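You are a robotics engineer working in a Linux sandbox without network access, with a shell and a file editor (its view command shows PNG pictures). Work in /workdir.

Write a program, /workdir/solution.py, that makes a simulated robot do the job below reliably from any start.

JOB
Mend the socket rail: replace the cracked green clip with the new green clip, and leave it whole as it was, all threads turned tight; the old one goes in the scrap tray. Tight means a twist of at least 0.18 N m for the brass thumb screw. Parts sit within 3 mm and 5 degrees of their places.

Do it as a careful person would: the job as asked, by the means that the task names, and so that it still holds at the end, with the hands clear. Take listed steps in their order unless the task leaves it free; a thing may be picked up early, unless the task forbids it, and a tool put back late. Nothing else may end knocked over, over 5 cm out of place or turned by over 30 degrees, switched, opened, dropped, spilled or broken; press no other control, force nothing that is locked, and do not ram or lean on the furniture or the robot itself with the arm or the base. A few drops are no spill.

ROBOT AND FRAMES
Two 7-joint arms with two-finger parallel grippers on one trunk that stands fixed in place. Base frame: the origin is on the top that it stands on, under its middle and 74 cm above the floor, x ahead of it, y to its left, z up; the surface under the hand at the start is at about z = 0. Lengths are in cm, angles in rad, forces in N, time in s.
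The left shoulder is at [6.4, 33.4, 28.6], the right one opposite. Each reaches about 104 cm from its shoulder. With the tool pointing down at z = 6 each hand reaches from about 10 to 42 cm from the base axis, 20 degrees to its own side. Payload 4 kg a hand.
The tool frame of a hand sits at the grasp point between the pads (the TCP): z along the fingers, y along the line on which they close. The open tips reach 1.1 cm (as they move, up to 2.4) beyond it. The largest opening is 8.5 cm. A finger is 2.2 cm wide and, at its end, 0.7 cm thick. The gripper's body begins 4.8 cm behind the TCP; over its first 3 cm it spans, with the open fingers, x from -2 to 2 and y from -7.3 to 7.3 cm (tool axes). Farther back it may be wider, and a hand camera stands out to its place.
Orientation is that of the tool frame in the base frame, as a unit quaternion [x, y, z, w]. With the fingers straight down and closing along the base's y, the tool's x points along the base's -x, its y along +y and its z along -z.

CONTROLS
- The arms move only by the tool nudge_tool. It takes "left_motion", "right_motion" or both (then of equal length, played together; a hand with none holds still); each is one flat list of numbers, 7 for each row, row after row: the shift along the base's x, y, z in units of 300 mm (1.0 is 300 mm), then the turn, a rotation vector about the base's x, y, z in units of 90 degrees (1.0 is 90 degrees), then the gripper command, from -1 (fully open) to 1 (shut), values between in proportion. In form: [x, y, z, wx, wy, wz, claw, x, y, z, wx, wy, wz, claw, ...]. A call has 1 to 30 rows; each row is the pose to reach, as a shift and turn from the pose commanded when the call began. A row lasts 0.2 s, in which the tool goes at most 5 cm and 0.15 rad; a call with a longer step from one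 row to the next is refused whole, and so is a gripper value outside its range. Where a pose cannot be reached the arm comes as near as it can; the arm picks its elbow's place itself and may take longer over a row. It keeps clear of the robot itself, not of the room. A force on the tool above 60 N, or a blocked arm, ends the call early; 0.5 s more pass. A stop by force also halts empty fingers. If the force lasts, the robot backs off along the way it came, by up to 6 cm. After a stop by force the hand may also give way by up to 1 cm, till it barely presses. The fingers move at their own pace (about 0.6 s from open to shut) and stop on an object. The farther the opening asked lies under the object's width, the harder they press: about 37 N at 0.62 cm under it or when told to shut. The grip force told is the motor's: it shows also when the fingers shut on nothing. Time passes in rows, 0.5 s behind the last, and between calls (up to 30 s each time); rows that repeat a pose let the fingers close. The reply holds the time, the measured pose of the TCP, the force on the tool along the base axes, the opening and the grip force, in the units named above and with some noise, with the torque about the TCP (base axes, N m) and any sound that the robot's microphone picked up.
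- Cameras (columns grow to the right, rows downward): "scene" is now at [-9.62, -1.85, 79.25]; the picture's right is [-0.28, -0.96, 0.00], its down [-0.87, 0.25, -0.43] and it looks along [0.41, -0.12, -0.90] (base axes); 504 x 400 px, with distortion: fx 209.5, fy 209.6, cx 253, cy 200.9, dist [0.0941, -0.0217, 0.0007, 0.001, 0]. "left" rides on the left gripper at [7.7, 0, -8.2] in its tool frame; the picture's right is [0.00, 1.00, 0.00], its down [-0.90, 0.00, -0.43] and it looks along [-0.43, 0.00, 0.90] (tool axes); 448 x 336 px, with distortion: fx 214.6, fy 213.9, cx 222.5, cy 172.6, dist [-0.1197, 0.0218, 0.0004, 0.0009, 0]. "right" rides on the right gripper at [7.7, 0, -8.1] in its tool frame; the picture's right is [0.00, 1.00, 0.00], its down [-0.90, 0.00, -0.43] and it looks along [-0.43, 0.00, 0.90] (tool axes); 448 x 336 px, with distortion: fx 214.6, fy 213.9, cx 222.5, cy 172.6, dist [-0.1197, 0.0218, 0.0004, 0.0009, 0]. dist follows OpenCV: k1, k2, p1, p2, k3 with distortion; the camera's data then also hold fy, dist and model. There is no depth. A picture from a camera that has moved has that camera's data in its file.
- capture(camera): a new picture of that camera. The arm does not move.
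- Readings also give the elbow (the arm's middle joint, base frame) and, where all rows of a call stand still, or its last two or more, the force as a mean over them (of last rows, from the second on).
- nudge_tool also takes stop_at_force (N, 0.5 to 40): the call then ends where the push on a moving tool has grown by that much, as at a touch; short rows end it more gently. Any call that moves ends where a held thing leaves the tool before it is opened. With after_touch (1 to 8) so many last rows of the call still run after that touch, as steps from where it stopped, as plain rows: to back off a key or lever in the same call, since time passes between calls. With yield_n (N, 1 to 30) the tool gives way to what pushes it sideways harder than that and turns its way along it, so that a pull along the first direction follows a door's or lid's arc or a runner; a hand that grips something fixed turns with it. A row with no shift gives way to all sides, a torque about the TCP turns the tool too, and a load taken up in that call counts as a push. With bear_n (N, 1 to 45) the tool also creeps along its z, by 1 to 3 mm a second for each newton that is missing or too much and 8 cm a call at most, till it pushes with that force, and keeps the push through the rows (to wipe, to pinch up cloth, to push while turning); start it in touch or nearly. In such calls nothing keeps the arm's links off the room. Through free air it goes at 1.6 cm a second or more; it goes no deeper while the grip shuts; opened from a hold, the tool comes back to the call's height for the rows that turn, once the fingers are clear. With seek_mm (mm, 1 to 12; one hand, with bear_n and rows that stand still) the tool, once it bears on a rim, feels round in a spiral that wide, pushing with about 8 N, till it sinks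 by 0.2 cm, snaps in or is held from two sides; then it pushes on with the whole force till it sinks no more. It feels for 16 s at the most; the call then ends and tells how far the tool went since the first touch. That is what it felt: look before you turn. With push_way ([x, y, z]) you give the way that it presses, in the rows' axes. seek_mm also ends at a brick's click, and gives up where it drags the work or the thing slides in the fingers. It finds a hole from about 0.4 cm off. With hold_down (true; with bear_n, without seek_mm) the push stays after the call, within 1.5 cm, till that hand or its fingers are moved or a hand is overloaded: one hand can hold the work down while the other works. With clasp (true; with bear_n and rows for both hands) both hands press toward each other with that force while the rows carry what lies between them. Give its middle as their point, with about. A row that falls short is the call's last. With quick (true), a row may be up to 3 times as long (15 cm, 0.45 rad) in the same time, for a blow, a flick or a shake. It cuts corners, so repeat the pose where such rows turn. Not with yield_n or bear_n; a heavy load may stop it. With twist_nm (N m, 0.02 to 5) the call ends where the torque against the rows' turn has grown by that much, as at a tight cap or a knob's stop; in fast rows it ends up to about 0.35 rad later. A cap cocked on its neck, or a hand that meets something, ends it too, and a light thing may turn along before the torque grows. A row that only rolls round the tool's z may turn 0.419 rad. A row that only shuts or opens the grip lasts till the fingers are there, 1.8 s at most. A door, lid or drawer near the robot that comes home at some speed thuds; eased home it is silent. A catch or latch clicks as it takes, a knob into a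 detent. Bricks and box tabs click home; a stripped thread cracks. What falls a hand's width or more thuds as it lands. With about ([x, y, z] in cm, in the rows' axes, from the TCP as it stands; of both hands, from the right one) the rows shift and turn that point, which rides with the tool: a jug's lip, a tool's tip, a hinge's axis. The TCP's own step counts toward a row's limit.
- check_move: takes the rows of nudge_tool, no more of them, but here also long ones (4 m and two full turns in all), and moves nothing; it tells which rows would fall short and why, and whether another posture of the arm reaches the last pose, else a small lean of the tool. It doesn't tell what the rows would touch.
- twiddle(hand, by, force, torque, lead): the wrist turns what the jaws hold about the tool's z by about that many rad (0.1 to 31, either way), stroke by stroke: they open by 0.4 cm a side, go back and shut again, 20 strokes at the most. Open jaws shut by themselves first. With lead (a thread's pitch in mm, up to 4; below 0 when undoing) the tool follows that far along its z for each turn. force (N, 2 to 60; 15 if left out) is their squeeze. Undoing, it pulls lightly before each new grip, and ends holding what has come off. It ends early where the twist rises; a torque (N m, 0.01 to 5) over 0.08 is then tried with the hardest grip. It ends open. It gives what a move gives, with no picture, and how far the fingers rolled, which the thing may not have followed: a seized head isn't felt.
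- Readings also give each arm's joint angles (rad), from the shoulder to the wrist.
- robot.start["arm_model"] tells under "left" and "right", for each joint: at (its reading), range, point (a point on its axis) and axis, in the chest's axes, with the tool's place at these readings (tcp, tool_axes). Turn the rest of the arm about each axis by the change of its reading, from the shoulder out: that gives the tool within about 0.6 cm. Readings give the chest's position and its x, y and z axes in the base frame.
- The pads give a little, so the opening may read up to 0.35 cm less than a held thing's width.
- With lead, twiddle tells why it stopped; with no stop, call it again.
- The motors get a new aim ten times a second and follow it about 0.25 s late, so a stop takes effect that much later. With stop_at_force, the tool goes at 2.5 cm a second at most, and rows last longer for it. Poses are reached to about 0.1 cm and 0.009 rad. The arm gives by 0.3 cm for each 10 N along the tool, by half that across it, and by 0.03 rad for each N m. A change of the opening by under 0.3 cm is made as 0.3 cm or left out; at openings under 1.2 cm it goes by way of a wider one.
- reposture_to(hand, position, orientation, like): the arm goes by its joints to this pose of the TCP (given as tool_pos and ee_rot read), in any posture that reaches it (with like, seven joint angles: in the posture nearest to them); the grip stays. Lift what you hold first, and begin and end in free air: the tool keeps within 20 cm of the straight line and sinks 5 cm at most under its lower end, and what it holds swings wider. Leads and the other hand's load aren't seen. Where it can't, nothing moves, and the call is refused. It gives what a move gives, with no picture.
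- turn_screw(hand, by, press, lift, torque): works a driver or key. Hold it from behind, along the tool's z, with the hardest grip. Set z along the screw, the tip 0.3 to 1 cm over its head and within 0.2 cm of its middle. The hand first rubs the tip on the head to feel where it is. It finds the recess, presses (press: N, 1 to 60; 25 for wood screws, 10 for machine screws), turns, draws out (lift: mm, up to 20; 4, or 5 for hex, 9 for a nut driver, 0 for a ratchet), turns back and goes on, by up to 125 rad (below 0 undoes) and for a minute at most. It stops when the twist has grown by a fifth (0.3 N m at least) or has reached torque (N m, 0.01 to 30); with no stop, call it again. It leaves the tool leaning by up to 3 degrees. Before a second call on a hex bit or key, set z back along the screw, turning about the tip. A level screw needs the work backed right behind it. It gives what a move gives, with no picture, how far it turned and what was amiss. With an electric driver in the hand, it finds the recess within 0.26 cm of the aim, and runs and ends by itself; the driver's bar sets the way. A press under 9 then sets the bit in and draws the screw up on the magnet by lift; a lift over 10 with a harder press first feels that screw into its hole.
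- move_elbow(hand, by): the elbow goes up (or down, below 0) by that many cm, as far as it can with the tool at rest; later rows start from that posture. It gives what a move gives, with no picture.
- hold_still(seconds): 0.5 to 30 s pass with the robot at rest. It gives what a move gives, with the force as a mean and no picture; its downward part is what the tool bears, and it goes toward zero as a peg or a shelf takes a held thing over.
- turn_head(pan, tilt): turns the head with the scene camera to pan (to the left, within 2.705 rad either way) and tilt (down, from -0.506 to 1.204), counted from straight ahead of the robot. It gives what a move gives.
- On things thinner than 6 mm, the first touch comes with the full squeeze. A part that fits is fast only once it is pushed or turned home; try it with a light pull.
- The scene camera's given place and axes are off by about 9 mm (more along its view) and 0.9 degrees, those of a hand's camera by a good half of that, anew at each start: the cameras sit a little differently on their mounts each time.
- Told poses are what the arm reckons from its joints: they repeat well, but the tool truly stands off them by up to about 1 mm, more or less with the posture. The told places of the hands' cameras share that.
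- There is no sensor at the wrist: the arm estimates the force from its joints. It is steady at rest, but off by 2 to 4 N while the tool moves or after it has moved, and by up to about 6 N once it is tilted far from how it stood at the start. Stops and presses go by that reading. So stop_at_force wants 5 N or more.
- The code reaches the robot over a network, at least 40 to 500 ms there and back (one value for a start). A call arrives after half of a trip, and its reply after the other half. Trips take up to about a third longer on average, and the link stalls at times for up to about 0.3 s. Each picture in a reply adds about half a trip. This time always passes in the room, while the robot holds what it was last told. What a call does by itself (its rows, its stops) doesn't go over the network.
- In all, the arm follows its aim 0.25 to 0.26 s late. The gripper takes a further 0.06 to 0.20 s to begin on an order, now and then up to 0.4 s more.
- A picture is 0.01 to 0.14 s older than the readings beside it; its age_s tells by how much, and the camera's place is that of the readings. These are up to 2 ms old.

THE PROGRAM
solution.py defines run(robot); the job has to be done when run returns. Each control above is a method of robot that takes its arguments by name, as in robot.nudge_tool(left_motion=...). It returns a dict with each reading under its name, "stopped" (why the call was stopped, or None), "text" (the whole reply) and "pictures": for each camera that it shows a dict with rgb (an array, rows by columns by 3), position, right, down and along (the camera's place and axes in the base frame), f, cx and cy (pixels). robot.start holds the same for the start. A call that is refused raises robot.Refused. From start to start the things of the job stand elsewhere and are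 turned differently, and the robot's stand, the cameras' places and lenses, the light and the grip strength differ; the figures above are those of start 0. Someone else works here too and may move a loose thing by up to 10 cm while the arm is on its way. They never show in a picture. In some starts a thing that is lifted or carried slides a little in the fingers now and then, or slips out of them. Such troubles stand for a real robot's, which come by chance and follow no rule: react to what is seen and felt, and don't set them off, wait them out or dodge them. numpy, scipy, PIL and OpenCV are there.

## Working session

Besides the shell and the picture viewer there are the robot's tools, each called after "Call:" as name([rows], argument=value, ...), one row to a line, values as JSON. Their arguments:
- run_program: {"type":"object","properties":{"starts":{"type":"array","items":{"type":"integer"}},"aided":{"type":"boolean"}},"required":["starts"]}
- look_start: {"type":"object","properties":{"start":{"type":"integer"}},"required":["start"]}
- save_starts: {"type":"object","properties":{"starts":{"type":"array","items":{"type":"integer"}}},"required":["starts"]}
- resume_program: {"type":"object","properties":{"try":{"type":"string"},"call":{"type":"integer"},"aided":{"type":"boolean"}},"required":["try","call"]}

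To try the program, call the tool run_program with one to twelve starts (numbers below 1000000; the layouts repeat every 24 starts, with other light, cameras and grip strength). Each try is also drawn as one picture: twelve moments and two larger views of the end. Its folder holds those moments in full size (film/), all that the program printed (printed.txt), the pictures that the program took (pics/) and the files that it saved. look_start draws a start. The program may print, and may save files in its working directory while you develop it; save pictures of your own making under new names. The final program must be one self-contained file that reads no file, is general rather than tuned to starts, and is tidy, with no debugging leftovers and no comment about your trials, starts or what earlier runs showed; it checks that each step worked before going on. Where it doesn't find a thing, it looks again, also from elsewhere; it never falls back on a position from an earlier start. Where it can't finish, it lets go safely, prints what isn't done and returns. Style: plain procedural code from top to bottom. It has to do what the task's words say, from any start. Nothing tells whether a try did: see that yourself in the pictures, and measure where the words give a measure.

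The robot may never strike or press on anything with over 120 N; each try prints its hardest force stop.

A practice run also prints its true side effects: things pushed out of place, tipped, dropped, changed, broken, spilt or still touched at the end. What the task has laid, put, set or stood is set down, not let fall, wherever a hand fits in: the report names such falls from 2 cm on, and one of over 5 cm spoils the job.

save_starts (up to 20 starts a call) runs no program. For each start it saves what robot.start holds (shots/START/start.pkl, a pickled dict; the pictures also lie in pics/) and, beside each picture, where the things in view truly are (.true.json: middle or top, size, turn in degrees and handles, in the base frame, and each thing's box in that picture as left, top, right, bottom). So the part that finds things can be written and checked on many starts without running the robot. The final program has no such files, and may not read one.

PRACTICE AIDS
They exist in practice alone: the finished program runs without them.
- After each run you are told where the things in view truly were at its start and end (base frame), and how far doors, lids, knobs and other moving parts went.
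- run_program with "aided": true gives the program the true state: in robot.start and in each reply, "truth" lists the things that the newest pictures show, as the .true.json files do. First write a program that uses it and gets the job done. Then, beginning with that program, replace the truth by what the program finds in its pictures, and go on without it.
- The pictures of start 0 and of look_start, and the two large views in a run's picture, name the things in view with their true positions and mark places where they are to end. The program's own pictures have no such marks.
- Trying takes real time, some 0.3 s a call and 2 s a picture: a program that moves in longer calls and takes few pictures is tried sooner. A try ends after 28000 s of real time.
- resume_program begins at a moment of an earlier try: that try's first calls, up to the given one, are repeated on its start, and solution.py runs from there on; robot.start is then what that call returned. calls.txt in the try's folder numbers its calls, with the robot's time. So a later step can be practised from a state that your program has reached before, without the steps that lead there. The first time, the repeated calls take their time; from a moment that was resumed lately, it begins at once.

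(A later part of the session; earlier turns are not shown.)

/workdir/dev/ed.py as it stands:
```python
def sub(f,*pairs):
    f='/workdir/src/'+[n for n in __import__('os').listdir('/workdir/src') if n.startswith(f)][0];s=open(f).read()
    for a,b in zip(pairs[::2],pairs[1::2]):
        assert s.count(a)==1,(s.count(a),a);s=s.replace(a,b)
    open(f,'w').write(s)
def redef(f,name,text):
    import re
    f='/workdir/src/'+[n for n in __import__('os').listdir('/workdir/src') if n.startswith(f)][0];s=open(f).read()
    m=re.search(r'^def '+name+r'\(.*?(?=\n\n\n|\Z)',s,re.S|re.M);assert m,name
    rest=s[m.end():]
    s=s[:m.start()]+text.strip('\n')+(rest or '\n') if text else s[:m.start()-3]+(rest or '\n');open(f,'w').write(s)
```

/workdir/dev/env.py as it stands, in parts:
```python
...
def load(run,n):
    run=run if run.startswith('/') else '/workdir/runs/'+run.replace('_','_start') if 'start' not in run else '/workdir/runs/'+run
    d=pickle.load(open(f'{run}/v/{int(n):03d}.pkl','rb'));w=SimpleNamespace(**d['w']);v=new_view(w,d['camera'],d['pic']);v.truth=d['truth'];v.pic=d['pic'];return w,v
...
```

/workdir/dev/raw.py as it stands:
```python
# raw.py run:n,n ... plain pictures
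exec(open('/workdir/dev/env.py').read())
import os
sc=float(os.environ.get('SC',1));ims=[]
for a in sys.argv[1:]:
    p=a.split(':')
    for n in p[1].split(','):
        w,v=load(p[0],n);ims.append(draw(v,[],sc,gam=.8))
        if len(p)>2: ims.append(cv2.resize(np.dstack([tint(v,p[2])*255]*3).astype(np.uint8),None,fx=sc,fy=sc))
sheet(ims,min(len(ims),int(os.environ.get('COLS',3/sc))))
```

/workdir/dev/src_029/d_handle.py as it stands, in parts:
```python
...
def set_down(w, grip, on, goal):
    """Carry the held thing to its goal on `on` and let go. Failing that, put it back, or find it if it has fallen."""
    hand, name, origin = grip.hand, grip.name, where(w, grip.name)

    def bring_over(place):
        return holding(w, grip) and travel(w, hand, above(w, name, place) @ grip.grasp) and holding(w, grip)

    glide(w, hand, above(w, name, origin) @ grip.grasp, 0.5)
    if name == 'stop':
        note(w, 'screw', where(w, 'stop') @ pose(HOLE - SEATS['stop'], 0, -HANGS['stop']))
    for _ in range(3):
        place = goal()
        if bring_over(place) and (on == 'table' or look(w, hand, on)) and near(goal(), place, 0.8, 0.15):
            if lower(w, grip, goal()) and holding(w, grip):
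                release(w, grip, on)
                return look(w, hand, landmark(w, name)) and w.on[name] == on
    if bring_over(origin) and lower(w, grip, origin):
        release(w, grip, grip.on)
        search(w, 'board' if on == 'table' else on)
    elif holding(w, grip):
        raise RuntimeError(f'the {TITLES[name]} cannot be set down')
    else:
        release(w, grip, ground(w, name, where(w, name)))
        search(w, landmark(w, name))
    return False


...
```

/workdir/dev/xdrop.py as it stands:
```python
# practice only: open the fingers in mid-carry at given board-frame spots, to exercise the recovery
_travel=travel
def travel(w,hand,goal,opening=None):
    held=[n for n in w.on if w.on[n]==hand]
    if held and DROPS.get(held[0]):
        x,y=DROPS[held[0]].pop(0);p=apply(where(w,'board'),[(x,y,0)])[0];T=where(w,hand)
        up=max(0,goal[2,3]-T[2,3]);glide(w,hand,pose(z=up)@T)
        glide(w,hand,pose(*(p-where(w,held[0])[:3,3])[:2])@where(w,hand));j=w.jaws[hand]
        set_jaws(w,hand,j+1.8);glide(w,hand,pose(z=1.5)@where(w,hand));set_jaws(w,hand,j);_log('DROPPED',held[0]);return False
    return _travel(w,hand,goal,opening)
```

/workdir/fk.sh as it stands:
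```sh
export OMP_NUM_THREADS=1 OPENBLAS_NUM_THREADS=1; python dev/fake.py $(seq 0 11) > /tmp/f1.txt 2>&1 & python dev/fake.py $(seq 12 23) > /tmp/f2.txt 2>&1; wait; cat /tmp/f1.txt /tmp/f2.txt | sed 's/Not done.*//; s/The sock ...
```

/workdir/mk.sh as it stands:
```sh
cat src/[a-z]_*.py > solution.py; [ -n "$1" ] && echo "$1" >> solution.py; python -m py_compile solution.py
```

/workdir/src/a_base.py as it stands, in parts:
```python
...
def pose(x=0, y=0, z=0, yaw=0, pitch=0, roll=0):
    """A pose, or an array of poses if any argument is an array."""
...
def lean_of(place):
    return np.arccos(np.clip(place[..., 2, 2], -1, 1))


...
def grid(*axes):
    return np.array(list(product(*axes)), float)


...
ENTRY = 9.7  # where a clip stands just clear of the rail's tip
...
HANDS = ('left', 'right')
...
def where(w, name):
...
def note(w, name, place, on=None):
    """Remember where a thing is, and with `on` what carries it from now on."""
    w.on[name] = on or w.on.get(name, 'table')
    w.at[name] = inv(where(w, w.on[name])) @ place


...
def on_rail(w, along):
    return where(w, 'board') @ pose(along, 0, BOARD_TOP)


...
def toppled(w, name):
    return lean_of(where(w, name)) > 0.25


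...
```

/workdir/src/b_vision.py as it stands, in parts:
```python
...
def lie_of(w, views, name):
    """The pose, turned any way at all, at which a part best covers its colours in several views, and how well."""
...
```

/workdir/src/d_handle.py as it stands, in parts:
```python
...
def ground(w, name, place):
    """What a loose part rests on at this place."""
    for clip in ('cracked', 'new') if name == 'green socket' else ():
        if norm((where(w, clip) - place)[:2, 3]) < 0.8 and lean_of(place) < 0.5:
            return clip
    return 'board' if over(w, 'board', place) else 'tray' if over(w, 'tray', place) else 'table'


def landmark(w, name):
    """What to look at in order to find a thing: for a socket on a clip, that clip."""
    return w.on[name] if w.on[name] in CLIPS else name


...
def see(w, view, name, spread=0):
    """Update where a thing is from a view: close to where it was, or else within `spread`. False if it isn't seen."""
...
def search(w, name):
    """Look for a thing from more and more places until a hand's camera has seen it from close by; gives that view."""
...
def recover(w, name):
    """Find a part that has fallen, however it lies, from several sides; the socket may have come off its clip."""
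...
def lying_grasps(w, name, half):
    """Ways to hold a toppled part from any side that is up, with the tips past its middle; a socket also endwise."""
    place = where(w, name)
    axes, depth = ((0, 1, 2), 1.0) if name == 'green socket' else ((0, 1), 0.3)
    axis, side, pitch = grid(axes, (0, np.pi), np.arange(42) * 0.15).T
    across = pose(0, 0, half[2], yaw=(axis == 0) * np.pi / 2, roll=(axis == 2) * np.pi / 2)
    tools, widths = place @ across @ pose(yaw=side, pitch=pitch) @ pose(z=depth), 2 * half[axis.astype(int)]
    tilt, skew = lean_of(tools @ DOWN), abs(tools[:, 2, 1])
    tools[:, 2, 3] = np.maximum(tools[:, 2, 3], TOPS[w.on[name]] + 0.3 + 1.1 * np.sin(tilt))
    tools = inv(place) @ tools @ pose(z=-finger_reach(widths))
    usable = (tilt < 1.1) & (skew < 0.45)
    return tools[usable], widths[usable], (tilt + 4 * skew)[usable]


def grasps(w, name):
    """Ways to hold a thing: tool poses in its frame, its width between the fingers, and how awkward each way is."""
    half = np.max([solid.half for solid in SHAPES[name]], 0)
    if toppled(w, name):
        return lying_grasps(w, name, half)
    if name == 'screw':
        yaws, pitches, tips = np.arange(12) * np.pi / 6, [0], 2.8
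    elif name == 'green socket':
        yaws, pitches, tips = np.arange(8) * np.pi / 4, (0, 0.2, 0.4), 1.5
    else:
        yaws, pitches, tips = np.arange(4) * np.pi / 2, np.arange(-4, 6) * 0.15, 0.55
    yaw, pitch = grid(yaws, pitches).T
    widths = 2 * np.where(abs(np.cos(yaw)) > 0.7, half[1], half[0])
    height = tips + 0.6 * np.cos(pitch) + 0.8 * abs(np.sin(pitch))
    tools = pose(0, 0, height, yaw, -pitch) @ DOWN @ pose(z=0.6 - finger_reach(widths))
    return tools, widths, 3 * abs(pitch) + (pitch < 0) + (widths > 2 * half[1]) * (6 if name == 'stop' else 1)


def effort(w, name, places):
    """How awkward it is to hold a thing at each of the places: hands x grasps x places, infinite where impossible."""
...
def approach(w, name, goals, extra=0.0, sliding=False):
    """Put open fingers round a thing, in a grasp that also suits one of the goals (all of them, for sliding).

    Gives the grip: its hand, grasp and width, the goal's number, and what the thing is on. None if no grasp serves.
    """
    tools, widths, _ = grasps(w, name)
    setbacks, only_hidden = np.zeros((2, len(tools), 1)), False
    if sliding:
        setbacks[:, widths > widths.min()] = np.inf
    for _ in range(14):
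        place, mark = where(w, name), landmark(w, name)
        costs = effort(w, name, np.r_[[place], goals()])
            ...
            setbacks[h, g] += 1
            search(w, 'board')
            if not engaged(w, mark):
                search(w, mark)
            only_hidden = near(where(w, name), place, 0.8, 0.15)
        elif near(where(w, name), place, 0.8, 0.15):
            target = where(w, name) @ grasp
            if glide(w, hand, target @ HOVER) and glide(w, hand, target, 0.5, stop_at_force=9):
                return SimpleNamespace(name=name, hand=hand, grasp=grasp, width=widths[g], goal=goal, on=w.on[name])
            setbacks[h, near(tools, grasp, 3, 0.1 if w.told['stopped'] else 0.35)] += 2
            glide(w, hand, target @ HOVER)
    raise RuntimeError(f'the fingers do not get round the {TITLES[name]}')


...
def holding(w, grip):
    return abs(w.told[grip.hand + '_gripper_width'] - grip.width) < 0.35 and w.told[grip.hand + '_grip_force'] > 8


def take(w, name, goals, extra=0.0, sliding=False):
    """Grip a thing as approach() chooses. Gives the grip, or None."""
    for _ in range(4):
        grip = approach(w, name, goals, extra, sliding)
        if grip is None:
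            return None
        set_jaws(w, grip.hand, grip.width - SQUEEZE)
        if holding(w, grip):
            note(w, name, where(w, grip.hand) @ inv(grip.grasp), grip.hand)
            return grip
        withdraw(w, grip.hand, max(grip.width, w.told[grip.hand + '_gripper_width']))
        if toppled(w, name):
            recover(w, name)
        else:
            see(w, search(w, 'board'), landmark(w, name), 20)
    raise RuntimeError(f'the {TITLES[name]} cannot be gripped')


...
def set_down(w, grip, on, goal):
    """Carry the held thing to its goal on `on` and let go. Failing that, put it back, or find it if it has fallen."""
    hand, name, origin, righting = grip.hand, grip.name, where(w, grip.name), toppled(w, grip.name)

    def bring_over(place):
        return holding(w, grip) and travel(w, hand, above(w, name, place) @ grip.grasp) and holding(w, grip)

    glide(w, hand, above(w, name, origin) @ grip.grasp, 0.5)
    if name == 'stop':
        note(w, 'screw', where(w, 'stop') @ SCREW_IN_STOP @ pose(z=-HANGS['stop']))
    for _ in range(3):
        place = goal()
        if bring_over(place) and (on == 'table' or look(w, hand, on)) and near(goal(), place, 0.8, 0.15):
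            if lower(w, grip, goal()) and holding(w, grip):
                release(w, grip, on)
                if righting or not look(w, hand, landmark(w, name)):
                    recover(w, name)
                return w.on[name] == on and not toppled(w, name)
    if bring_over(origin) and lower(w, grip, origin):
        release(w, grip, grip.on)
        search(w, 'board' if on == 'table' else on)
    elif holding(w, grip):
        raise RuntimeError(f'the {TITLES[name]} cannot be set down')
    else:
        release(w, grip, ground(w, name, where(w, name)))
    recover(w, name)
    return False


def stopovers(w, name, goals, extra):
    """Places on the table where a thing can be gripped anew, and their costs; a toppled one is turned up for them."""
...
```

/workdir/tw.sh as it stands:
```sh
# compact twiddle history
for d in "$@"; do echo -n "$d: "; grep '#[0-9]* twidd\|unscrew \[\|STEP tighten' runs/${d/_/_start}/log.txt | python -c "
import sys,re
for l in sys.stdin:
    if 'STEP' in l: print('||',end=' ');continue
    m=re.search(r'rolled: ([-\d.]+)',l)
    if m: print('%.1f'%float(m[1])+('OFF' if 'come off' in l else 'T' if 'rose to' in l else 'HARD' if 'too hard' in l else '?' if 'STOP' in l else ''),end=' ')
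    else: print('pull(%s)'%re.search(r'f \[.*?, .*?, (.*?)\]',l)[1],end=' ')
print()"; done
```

Call:
resume_program(try="024_start119", call=121, aided=true)

```text
start 119: the program ran to its end; ended at 681 s after 168 calls; force stops 0; side effects: none; picture: runs/036_start119/film.png
truly, at the start (base frame, cm): socket rail board middle [31.8, -24.2, 1.9], turned -53.0 degrees; red clip middle [22.1, -11.4, 3.6], turned -53.0 degrees; red-banded socket middle [22.1, -11.4, 5.6], turned -53.0 degrees; white clip middle [24.4, -14.5, 3.6], turned -53.0 degrees; white-banded socket middle [24.4, -14.5, 5.6], turned -53.0 degrees; yellow clip middle [26.7, -17.5, 3.6], turned -53.0 degrees; yellow-banded socket middle [26.7, -17.5, 5.6], turned -53.0 degrees; green clip middle [-3.2, -28.0, 1.4], turned -19.0 degrees; green-banded socket middle [29.0, -20.5, 5.6], turned -53.0 degrees; orange clip middle [31.3, -23.6, 3.6], turned -53.0 degrees; orange-banded socket middle [31.3, -23.6, 5.6], turned -53.0 degrees; blue clip middle [33.6, -26.6, 3.6], turned -53.0 degrees; blue-banded socket middle [33.6, -26.6, 5.6], turned -53.0 degrees; end stop middle [36.3, -30.1, 3.0], turned -53.0 degrees; brass thumb screw middle [37.0, -31.0, 3.8], turned -53.0 degrees; cracked green clip middle [29.0, -20.5, 3.6], turned -53.0 degrees
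truly, at the end (base frame, cm): socket rail board middle [31.7, -24.4, 1.9], turned -53.0 degrees; red clip middle [22.1, -11.5, 3.6], turned -53.0 degrees; red-banded socket middle [22.1, -11.5, 5.6], turned -53.0 degrees; white clip middle [24.4, -14.5, 3.6], turned -53.0 degrees; white-banded socket middle [24.4, -14.5, 5.6], turned -53.0 degrees; yellow clip middle [26.6, -17.6, 3.6], turned -53.0 degrees; yellow-banded socket middle [26.6, -17.6, 5.6], turned -53.0 degrees; green clip middle [44.2, -26.4, 1.4], turned -53.0 degrees; green-banded socket middle [44.2, -26.3, 3.4], turned 130.0 degrees; orange clip middle [40.3, -35.8, 3.6], turned -53.0 degrees; orange-banded socket middle [40.4, -35.8, 5.6], turned -53.0 degrees; blue clip middle [42.6, -39.0, 3.6], turned -53.0 degrees; blue-banded socket middle [42.7, -39.0, 5.6], turned -53.0 degrees; end stop middle [49.6, -33.4, 0.8], turned -53.0 degrees; brass thumb screw middle [50.3, -34.3, 2.2], turned -6.0 degrees; cracked green clip middle [41.0, -24.8, 1.2], turned -114.0 degrees
Stopped because the cracked clip cannot be brought to its place. Not done: scrap the cracked clip; slide the clips on; put the end stop back; tighten the thumb screw; check the rail; take the hands clear
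```

```bash
cd /workdir; grep -v '   #' runs/036_start119/log.txt | grep -v 'inhand\|NOTHELD\|board ok\|off \[\|NOROUTE' | cut -c1-150 | head -70; grep 'STOP\|!!' runs/036_start119/log.txt | cut -c1-200; N=$(ls runs/036_start119/v | tail -1 | sed 's/.pkl//;s/^0*//'); python dev/raw.py 036_119:$((N-2)),$((N-1)),$N
```

```text
 386.4 STEP move the socket to the new clip call 0
 386.4 CARRY green socket
 392.5   see v1 r cracked ok [0.76] at [10.04, -0.18, 2.2] y-5.0 ERR [0.03, -0.21] dz 0.00 dyaw -4.8 tilt 0
 396.9 approach green socket ('right', 135, 0)
 407.3 DROPPED green socket
 410.6 RECOVER green socket
 445.7 LIE v6 green socket score 0.068 [27.95, -35.17, 1.16] lean 93 yaw 176 TRUE ([27.9, -35.1, 1.1], 90, -6.0)
 467.3 approach green socket ('right', -180, 43)
 486.6 RECOVER green socket
 517.6 LIE v13 green socket score 0.050 [37.57, -46.29, 1.69] lean 4 yaw 16 TRUE ([37.7, -46.2, 1.8], 0, 86.0)
 525.8   see v14 r green socket ok [0.55, 0.55, 0.53, 0.55, 0.55, 0.54, 0.56, 0.55, 0.54] at [21.08, -8.42, 0.0] y-44.2 ERR [0.04, -0.05] dz 0.00 dyaw
 530.6 approach green socket ('right', 135, 0)
 544.1   see v17 r new ok [0.9] at [9.08, 8.83, 0.0] y0.6 ERR [0.06, 0.06] dz 0.00 dyaw 0.4 tilt 0
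 550.5   see v18 r new ok [0.95] at [9.11, 8.78, 0.0] y0.3 ERR [0.04, 0.07] dz 0.00 dyaw 0.3 tilt 0
 550.5 STEP scrap the cracked clip call 95
 550.5 CARRY cracked
 557.4   see v19 r cracked ok [0.81] at [10.17, -0.02, 2.2] y1.1 ERR [0.25, -0.21] dz 0.00 dyaw 1.2 tilt 0
 561.9 approach cracked ('right', 180, 0)
 572.1 DROPPED cracked
 575.3 RECOVER cracked
 605.3 LIE v24 cracked score 0.037 [41.36, -24.97, 1.37] lean 142 yaw 157 TRUE ([41.0, -25.0, 1.2], 140, -114.0)
 631.4 approach cracked ('right', 180, 76)
 636.4 RECOVER cracked
 680.4 LIE v30 cracked score 0.046 [41.25, -24.78, 1.26] lean 142 yaw -20 TRUE ([41.0, -24.8, 1.2], 140, -114.0)
 680.4 approach cracked None
```

View /workdir/pics/a.png

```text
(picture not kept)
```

```bash
cd /workdir; bash mk.sh "DROPS={'stop':[(15,7.0),(14,4.0)]}
$(cat dev/xdrop.py)"
```

```text
(no output)
```

Call:
resume_program(try="024_start119", call=204, aided=true)

```text
start 119: the program ran to its end; ended at 658 s after 75 calls; force stops 0; side effects: none; picture: runs/037_start119/film.png
truly, at the start (base frame, cm): socket rail board middle [31.8, -24.2, 1.9], turned -53.0 degrees; red clip middle [22.1, -11.4, 3.6], turned -53.0 degrees; red-banded socket middle [22.1, -11.4, 5.6], turned -53.0 degrees; white clip middle [24.4, -14.5, 3.6], turned -53.0 degrees; white-banded socket middle [24.4, -14.5, 5.6], turned -53.0 degrees; yellow clip middle [26.7, -17.5, 3.6], turned -53.0 degrees; yellow-banded socket middle [26.7, -17.5, 5.6], turned -53.0 degrees; green clip middle [-3.2, -28.0, 1.4], turned -19.0 degrees; green-banded socket middle [29.0, -20.5, 5.6], turned -53.0 degrees; orange clip middle [31.3, -23.6, 3.6], turned -53.0 degrees; orange-banded socket middle [31.3, -23.6, 5.6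], turned -53.0 degrees; blue clip middle [33.6, -26.6, 3.6], turned -53.0 degrees; blue-banded socket middle [33.6, -26.6, 5.6], turned -53.0 degrees; end stop middle [36.3, -30.1, 3.0], turned -53.0 degrees; brass thumb screw middle [37.0, -31.0, 3.8], turned -53.0 degrees; cracked green clip middle [29.0, -20.5, 3.6], turned -53.0 degrees
truly, at the end (base frame, cm): socket rail board middle [31.7, -24.3, 1.9], turned -53.0 degrees; red clip middle [22.1, -11.4, 3.6], turned -53.0 degrees; red-banded socket middle [22.1, -11.4, 5.6], turned -53.0 degrees; white clip middle [24.3, -14.4, 3.6], turned -53.0 degrees; white-banded socket middle [24.3, -14.4, 5.6], turned -53.0 degrees; yellow clip middle [26.6, -17.5, 3.6], turned -53.0 degrees; yellow-banded socket middle [26.6, -17.5, 5.6], turned -53.0 degrees; green clip middle [29.0, -20.6, 3.6], turned -53.0 degrees; green-banded socket middle [29.0, -20.7, 5.6], turned -56.0 degrees; orange clip middle [31.3, -23.7, 3.6], turned -53.0 degrees; orange-banded socket middle [31.2, -23.6, 5.6], turned -54.0 degrees; blue clip middle [33.5, -26.7, 3.6], turned -53.0 degrees; blue-banded socket middle [33.5, -26.7, 5.6], turned -53.0 degrees; end stop middle [44.5, -32.2, 1.7], turned -63.0 degrees; brass thumb screw middle [46.0, -32.7, 1.6], turned -79.0 degrees; cracked green clip middle [48.2, -54.9, 1.8], turned 16.0 degrees
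Stopped because the end stop cannot be brought to its place. Not done: put the end stop back; tighten the thumb screw; check the rail; take the hands clear
```

```bash
cd /workdir; grep -v '   #' runs/037_start119/log.txt | grep -v 'inhand\|NOTHELD\|board ok\|off \[\|NOROUTE' | cut -c1-150 | head -70; grep 'STOP\|!!' runs/037_start119/log.txt | cut -c1-200; python dev/lie.py 037_119 | cut -c1-120
```

```text
 527.8 STEP put the end stop back call 0
 527.8 CARRY stop
 531.5   see v1 r stop ok [0.96] at [18.1, 8.87, 0.0] y0.1 ERR [0.04, 0.03] dz 0.00 dyaw -0.0 tilt 0
 535.8 approach stop ('right', 0, 0)
 545.9 DROPPED stop
 549.4 RECOVER stop
 597.5 LIE v6 stop score 0.044 [46.06, -31.88, 1.0] lean 13 yaw -52 TRUE ([46.0, -31.8, 1.0], 5, -52.0)
 608.0   see v7 r stop ok [0.9] at [14.66, 6.84, 0.0] y2.1 ERR [-0.03, -0.1] dz 0.00 dyaw 1.3 tilt 5
 612.4 approach stop ('right', 90, 0)
 622.0 DROPPED stop
 625.6 RECOVER stop
 657.5 LIE v12 stop score 0.034 [44.44, -32.24, 1.58] lean 93 yaw -65 TRUE ([44.5, -32.2, 1.7], 90, -63.0)
 657.5 approach stop None
037_119 6 stop score 0.044 err [ 0.06 -0.08 -0.  ] lean 13 true 5 axis [ 0.14 -0.17  0.98] moved 0.0 4s
037_119 12 stop score 0.034 err [-0.06 -0.04 -0.12] lean 93 true 90 axis [ 0.9   0.43 -0.05] moved 0.0 4s
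```

View /workdir/pics/a.png

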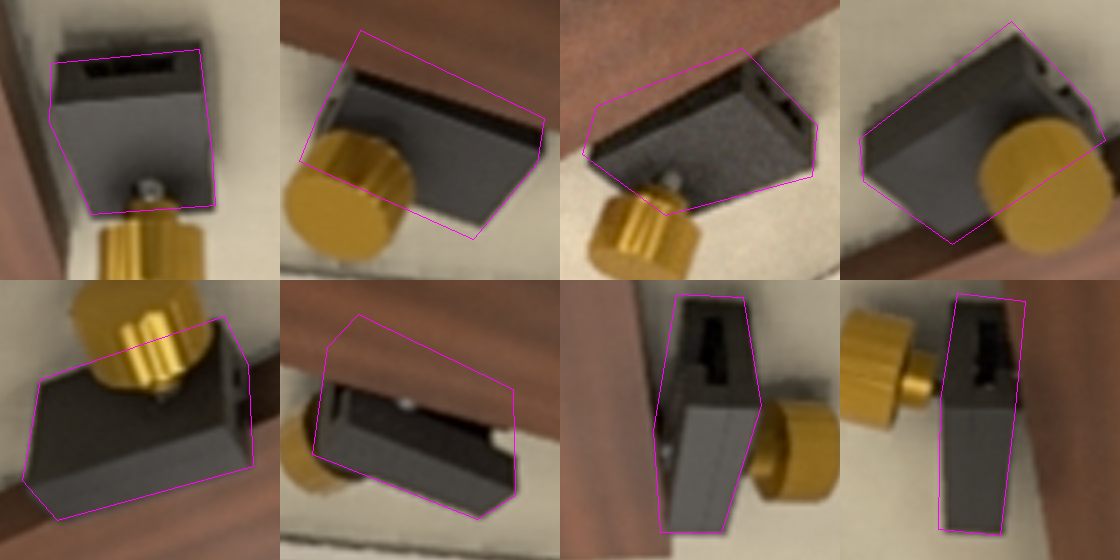

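```bash
cd /workdir; cat > /tmp/e.py <<'EOF'
exec(open('/workdir/dev/ed.py').read())
sub('d','''    axis, side, pitch = grid(axes, (0, np.pi), np.arange(42) * 0.15).T
    across = pose(0, 0, half[2], yaw=(axis == 0) * np.pi / 2, roll=(axis == 2) * np.pi / 2)
    tools, widths = place @ across @ pose(yaw=side, pitch=pitch) @ pose(z=depth), 2 * half[axis.astype(int)]
''','''    axis, side, pitch, shift = grid(axes, (0, np.pi), np.arange(42) * 0.15, (-0.7, 0, 0.7)).T
    across = pose(0, 0, half[2], yaw=(axis == 0) * np.pi / 2, roll=(axis == 2) * np.pi / 2)
    tools, widths = place @ across @ pose(yaw=side, pitch=pitch) @ pose(shift, 0, depth), 2 * half[axis.astype(int)]
''','(tilt + 4 * skew)[usable]','(tilt + 4 * skew + 5 * abs(shift))[usable]')
EOF
python /tmp/e.py; cat > dev/feas.py <<'EOF'
exec(open('/workdir/dev/env.py').read())
for a in sys.argv[1:]:
    run,n,name=a.split(':');n=int(n)
    wv=[load(run,k) for k in range(n-3,n+1)];w=wv[-1][0];P,s=lie_of(w,[v for _,v in wv],name)
    if name=='green socket':P=P@pose(yaw=np.arctan2(P[2,1],P[2,0]))
    note(w,name,P,ground(w,name,P));t0=time.time()
    places,costs=stopovers(w,name,[on_rail(w,12.6 if name=='stop' else ENTRY)@pose(z=1.6*(name=='green socket'))],0.)
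    E=effort(w,name,np.r_[[P],places]);T=E[...,:1]+E[...,1:]+costs;h,g,k=np.unravel_index(T.argmin(),T.shape)
    print(a,E.shape,'pickable',np.isfinite(E[...,0]).sum(1),'best %.1f'%T.min(),HANDS[h],'lean',np.degrees(lean_of(places[k])).round(),'awk %.1f'%grasps(w,name)[2][g],'%.0fs'%(time.time()-t0))
EOF
python dev/feas.py 037_119:12:stop 036_119:24:cracked 036_119:30:cracked "034_368:54:green socket" "035_368:30:green socket" 035_368:4:new
```

```text
037_119:12:stop (2, 90, 321) pickable [0 8] best 6.9 right lean 0.0 awk 3.9 2s
036_119:24:cracked (2, 87, 321) pickable [13 24] best 10.8 right lean 46.0 awk 0.9 2s
036_119:30:cracked (2, 87, 321) pickable [15 27] best 10.0 right lean 46.0 awk 0.8 2s
034_368:54:green socket (2, 174, 321) pickable [0 0] best inf left lean 0.0 awk 4.6 5s
035_368:30:green socket (2, 171, 321) pickable [13 39] best 8.4 right lean 46.0 awk 0.3 6s
035_368:4:new (2, 90, 321) pickable [10 12] best 10.8 right lean 90.0 awk 0.1 2s
```

```bash
cd /workdir; grep NOTHELD runs/036_start119/log.txt | tail -1; cat > /tmp/e.py <<'EOF'
exec(open('/workdir/dev/ed.py').read())
sub('d','''    Gives the grip: its hand, grasp and width, the goal's number, and what the thing is on. None if no grasp serves.''',
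'''    Gives the grip: its hand, grasp and width, the goal's number, and how the thing rests. None if no grasp serves.''',
'''                return SimpleNamespace(name=name, hand=hand, grasp=grasp, width=widths[g], goal=goal, on=w.on[name])''',
'''                return SimpleNamespace(name=name, hand=hand, grasp=grasp, width=widths[g], goal=goal,
                                       on=w.on[name], toppled=toppled(w, name))''',
'''    return abs(w.told[grip.hand + '_gripper_width'] - grip.width) < 0.35 and w.told[grip.hand + '_grip_force'] > 8
''','''    misfit = abs(w.told[grip.hand + '_gripper_width'] - grip.width)
    return misfit < (0.6 if grip.toppled else 0.35) and w.told[grip.hand + '_grip_force'] > 8
''',
'''        if toppled(w, name):
            recover(w, name)
        else:
            see(w, search(w, 'board'), landmark(w, name), 20)
''','''        if grip.toppled:
            recover(w, name)
            return None
        see(w, search(w, 'board'), landmark(w, name), 20)
''',
'''    hand, name, origin, righting = grip.hand, grip.name, where(w, grip.name), toppled(w, grip.name)''',
'''    hand, name, origin = grip.hand, grip.name, where(w, grip.name)''',
'''if righting or not look''','''if grip.toppled or not look''',
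'''        if grip is None:
            break
        arrived =''','''        if grip is None:
            continue
        arrived =''')
EOF
python /tmp/e.py; bash mk.sh "DROPS={'stop':[(14,4.0)]}
$(cat dev/xdrop.py)"
```

```text
 633.2 NOTHELD cracked 3.84
```

Call:
resume_program(try="024_start119", call=204, aided=true)

```text
start 119: the program ran to its end; ended at 960 s after 161 calls; force stops 0; side effects: none; picture: runs/038_start119/film.png
truly, at the start (base frame, cm): socket rail board middle [31.8, -24.2, 1.9], turned -53.0 degrees; red clip middle [22.1, -11.4, 3.6], turned -53.0 degrees; red-banded socket middle [22.1, -11.4, 5.6], turned -53.0 degrees; white clip middle [24.4, -14.5, 3.6], turned -53.0 degrees; white-banded socket middle [24.4, -14.5, 5.6], turned -53.0 degrees; yellow clip middle [26.7, -17.5, 3.6], turned -53.0 degrees; yellow-banded socket middle [26.7, -17.5, 5.6], turned -53.0 degrees; green clip middle [-3.2, -28.0, 1.4], turned -19.0 degrees; green-banded socket middle [29.0, -20.5, 5.6], turned -53.0 degrees; orange clip middle [31.3, -23.6, 3.6], turned -53.0 degrees; orange-banded socket middle [31.3, -23.6, 5.6], turned -53.0 degrees; blue clip middle [33.6, -26.6, 3.6], turned -53.0 degrees; blue-banded socket middle [33.6, -26.6, 5.6], turned -53.0 degrees; end stop middle [36.3, -30.1, 3.0], turned -53.0 degrees; brass thumb screw middle [37.0, -31.0, 3.8], turned -53.0 degrees; cracked green clip middle [29.0, -20.5, 3.6], turned -53.0 degrees
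truly, at the end (base frame, cm): socket rail board middle [31.7, -24.2, 1.9], turned -53.0 degrees; red clip middle [22.0, -11.4, 3.6], turned -53.0 degrees; red-banded socket middle [22.0, -11.4, 5.6], turned -53.0 degrees; white clip middle [24.3, -14.4, 3.6], turned -53.0 degrees; white-banded socket middle [24.3, -14.4, 5.6], turned -53.0 degrees; yellow clip middle [26.6, -17.5, 3.6], turned -53.0 degrees; yellow-banded socket middle [26.6, -17.5, 5.6], turned -53.0 degrees; green clip middle [28.9, -20.6, 3.6], turned -53.0 degrees; green-banded socket middle [28.9, -20.6, 5.6], turned -56.0 degrees; orange clip middle [31.2, -23.6, 3.6], turned -53.0 degrees; orange-banded socket middle [31.2, -23.6, 5.6], turned -55.0 degrees; blue clip middle [33.5, -26.7, 3.6], turned -53.0 degrees; blue-banded socket middle [33.5, -26.7, 5.6], turned -53.0 degrees; end stop middle [36.1, -30.2, 3.0], turned -53.0 degrees; brass thumb screw middle [36.7, -31.0, 3.8], turned -30.0 degrees; cracked green clip middle [48.2, -54.9, 1.8], turned 16.0 degrees
The socket rail is mended.
```

```bash
cd /workdir; grep -v '   #' runs/038_start119/log.txt | grep -v 'inhand\|NOTHELD\|board ok\|off \[\|NOROUTE' | cut -c1-140 | head -16; bash tw.sh 038_119; cp -r src dev/src_038; bash fk.sh | cut -c1-170 | awk '{print $1, $(NF-3), $(NF-2), $(NF-1), $NF}' | head -0; grep -c 'mended' /tmp/f1.txt /tmp/f2.txt; grep -i 'stopped\|error' /tmp/f1.txt /tmp/f2.txt | cut -c1-200
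```

```text
 527.8 STEP put the end stop back call 0
 527.8 CARRY stop
 531.5   see v1 r stop ok [0.95] at [18.12, 8.84, 0.0] y0.1 ERR [0.04, 0.03] dz 0.00 dyaw 0.1 tilt 0
 535.8 approach stop ('right', 0, 0)
 545.9 DROPPED stop
 549.4 RECOVER stop
 582.6 LIE v6 stop score 0.005 [44.15, -31.67, 1.68] lean 95 yaw -66 TRUE ([44.4, -31.7, 1.7], 90, -67.0)
 617.8 LIE v10 stop score 0.020 [44.23, -31.67, 1.66] lean 92 yaw -68 TRUE ([44.4, -31.7, 1.7], 90, -67.0)
 637.5 approach stop ('right', 90, 69)
 658.9 RECOVER stop
 695.2 LIE v17 stop score 0.053 [56.73, -42.93, 0.76] lean 1 yaw -143 TRUE ([56.7, -42.9, 0.8], 0, -143.0)
 704.9   see v18 r stop ok [0.96] at [29.93, 8.65, 0.0] y-90.4 ERR [-0.01, -0.04] dz 0.00 dyaw -0.5 tilt 0
 709.2 approach stop ('right', 180, 0)
 726.9   see v22 r stop ok [0.92] at [12.49, -0.03, 2.2] y-0.7 ERR [0.11, 0.06] dz 0.00 dyaw 0.2 tilt 0
 726.9   see v23 r screw ok [0.75, 0.76, 0.75] at [13.58, -0.56, 2.2] y-9.1 ERR [-0.15, -0.03] dz 0.30 dyaw -52.1 tilt 12
 726.9 CARRY stop
038_119: || 2.0 12.0 12.0 4.2T 0.4T 0.0T 
/tmp/f1.txt:12
/tmp/f2.txt:12
```

```bash
cd /workdir; cat src/[a-e]_*.py > solution.py; python -m py_compile solution.py; awk 'length>120{print FILENAME": "FNR}' solution.py; python -m pyflakes solution.py 2>&1 | head; cat > dev/unused.py <<'EOF'
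import ast,re
s=open('/workdir/solution.py').read();t=ast.parse(s)
names=[n.name for n in t.body if isinstance(n,ast.FunctionDef)]+[x.id for n in t.body if isinstance(n,ast.Assign) for tg in n.targets for x in ast.walk(tg) if isinstance(x,ast.Name)]+[a.asname or a.name for n in t.body if isinstance(n,(ast.Import,ast.ImportFrom)) for a in n.names]
loads={x.id for x in ast.walk(t) if isinstance(x,ast.Name) and isinstance(x.ctx,ast.Load)}
print('unused globals',[n for n in names if n not in loads])
for f in ast.walk(t):
    if isinstance(f,ast.FunctionDef):
        L={x.id for x in ast.walk(f) if isinstance(x,ast.Name) and isinstance(x.ctx,ast.Load)}
        S={x.id for x in ast.walk(f) if isinstance(x,ast.Name) and isinstance(x.ctx,ast.Store)}|{a.arg for a in f.args.args}
        if S-L-{'_'}:print(f.name,S-L-{'_'})
print(re.findall(r'.*(?:truth|pickle|open\(|debug|practice|trial).*',s))
EOF
python dev/unused.py; wc -l solution.py
```

```text
python3.13: No module named pyflakes
unused globals []
[]
1347 solution.py
```

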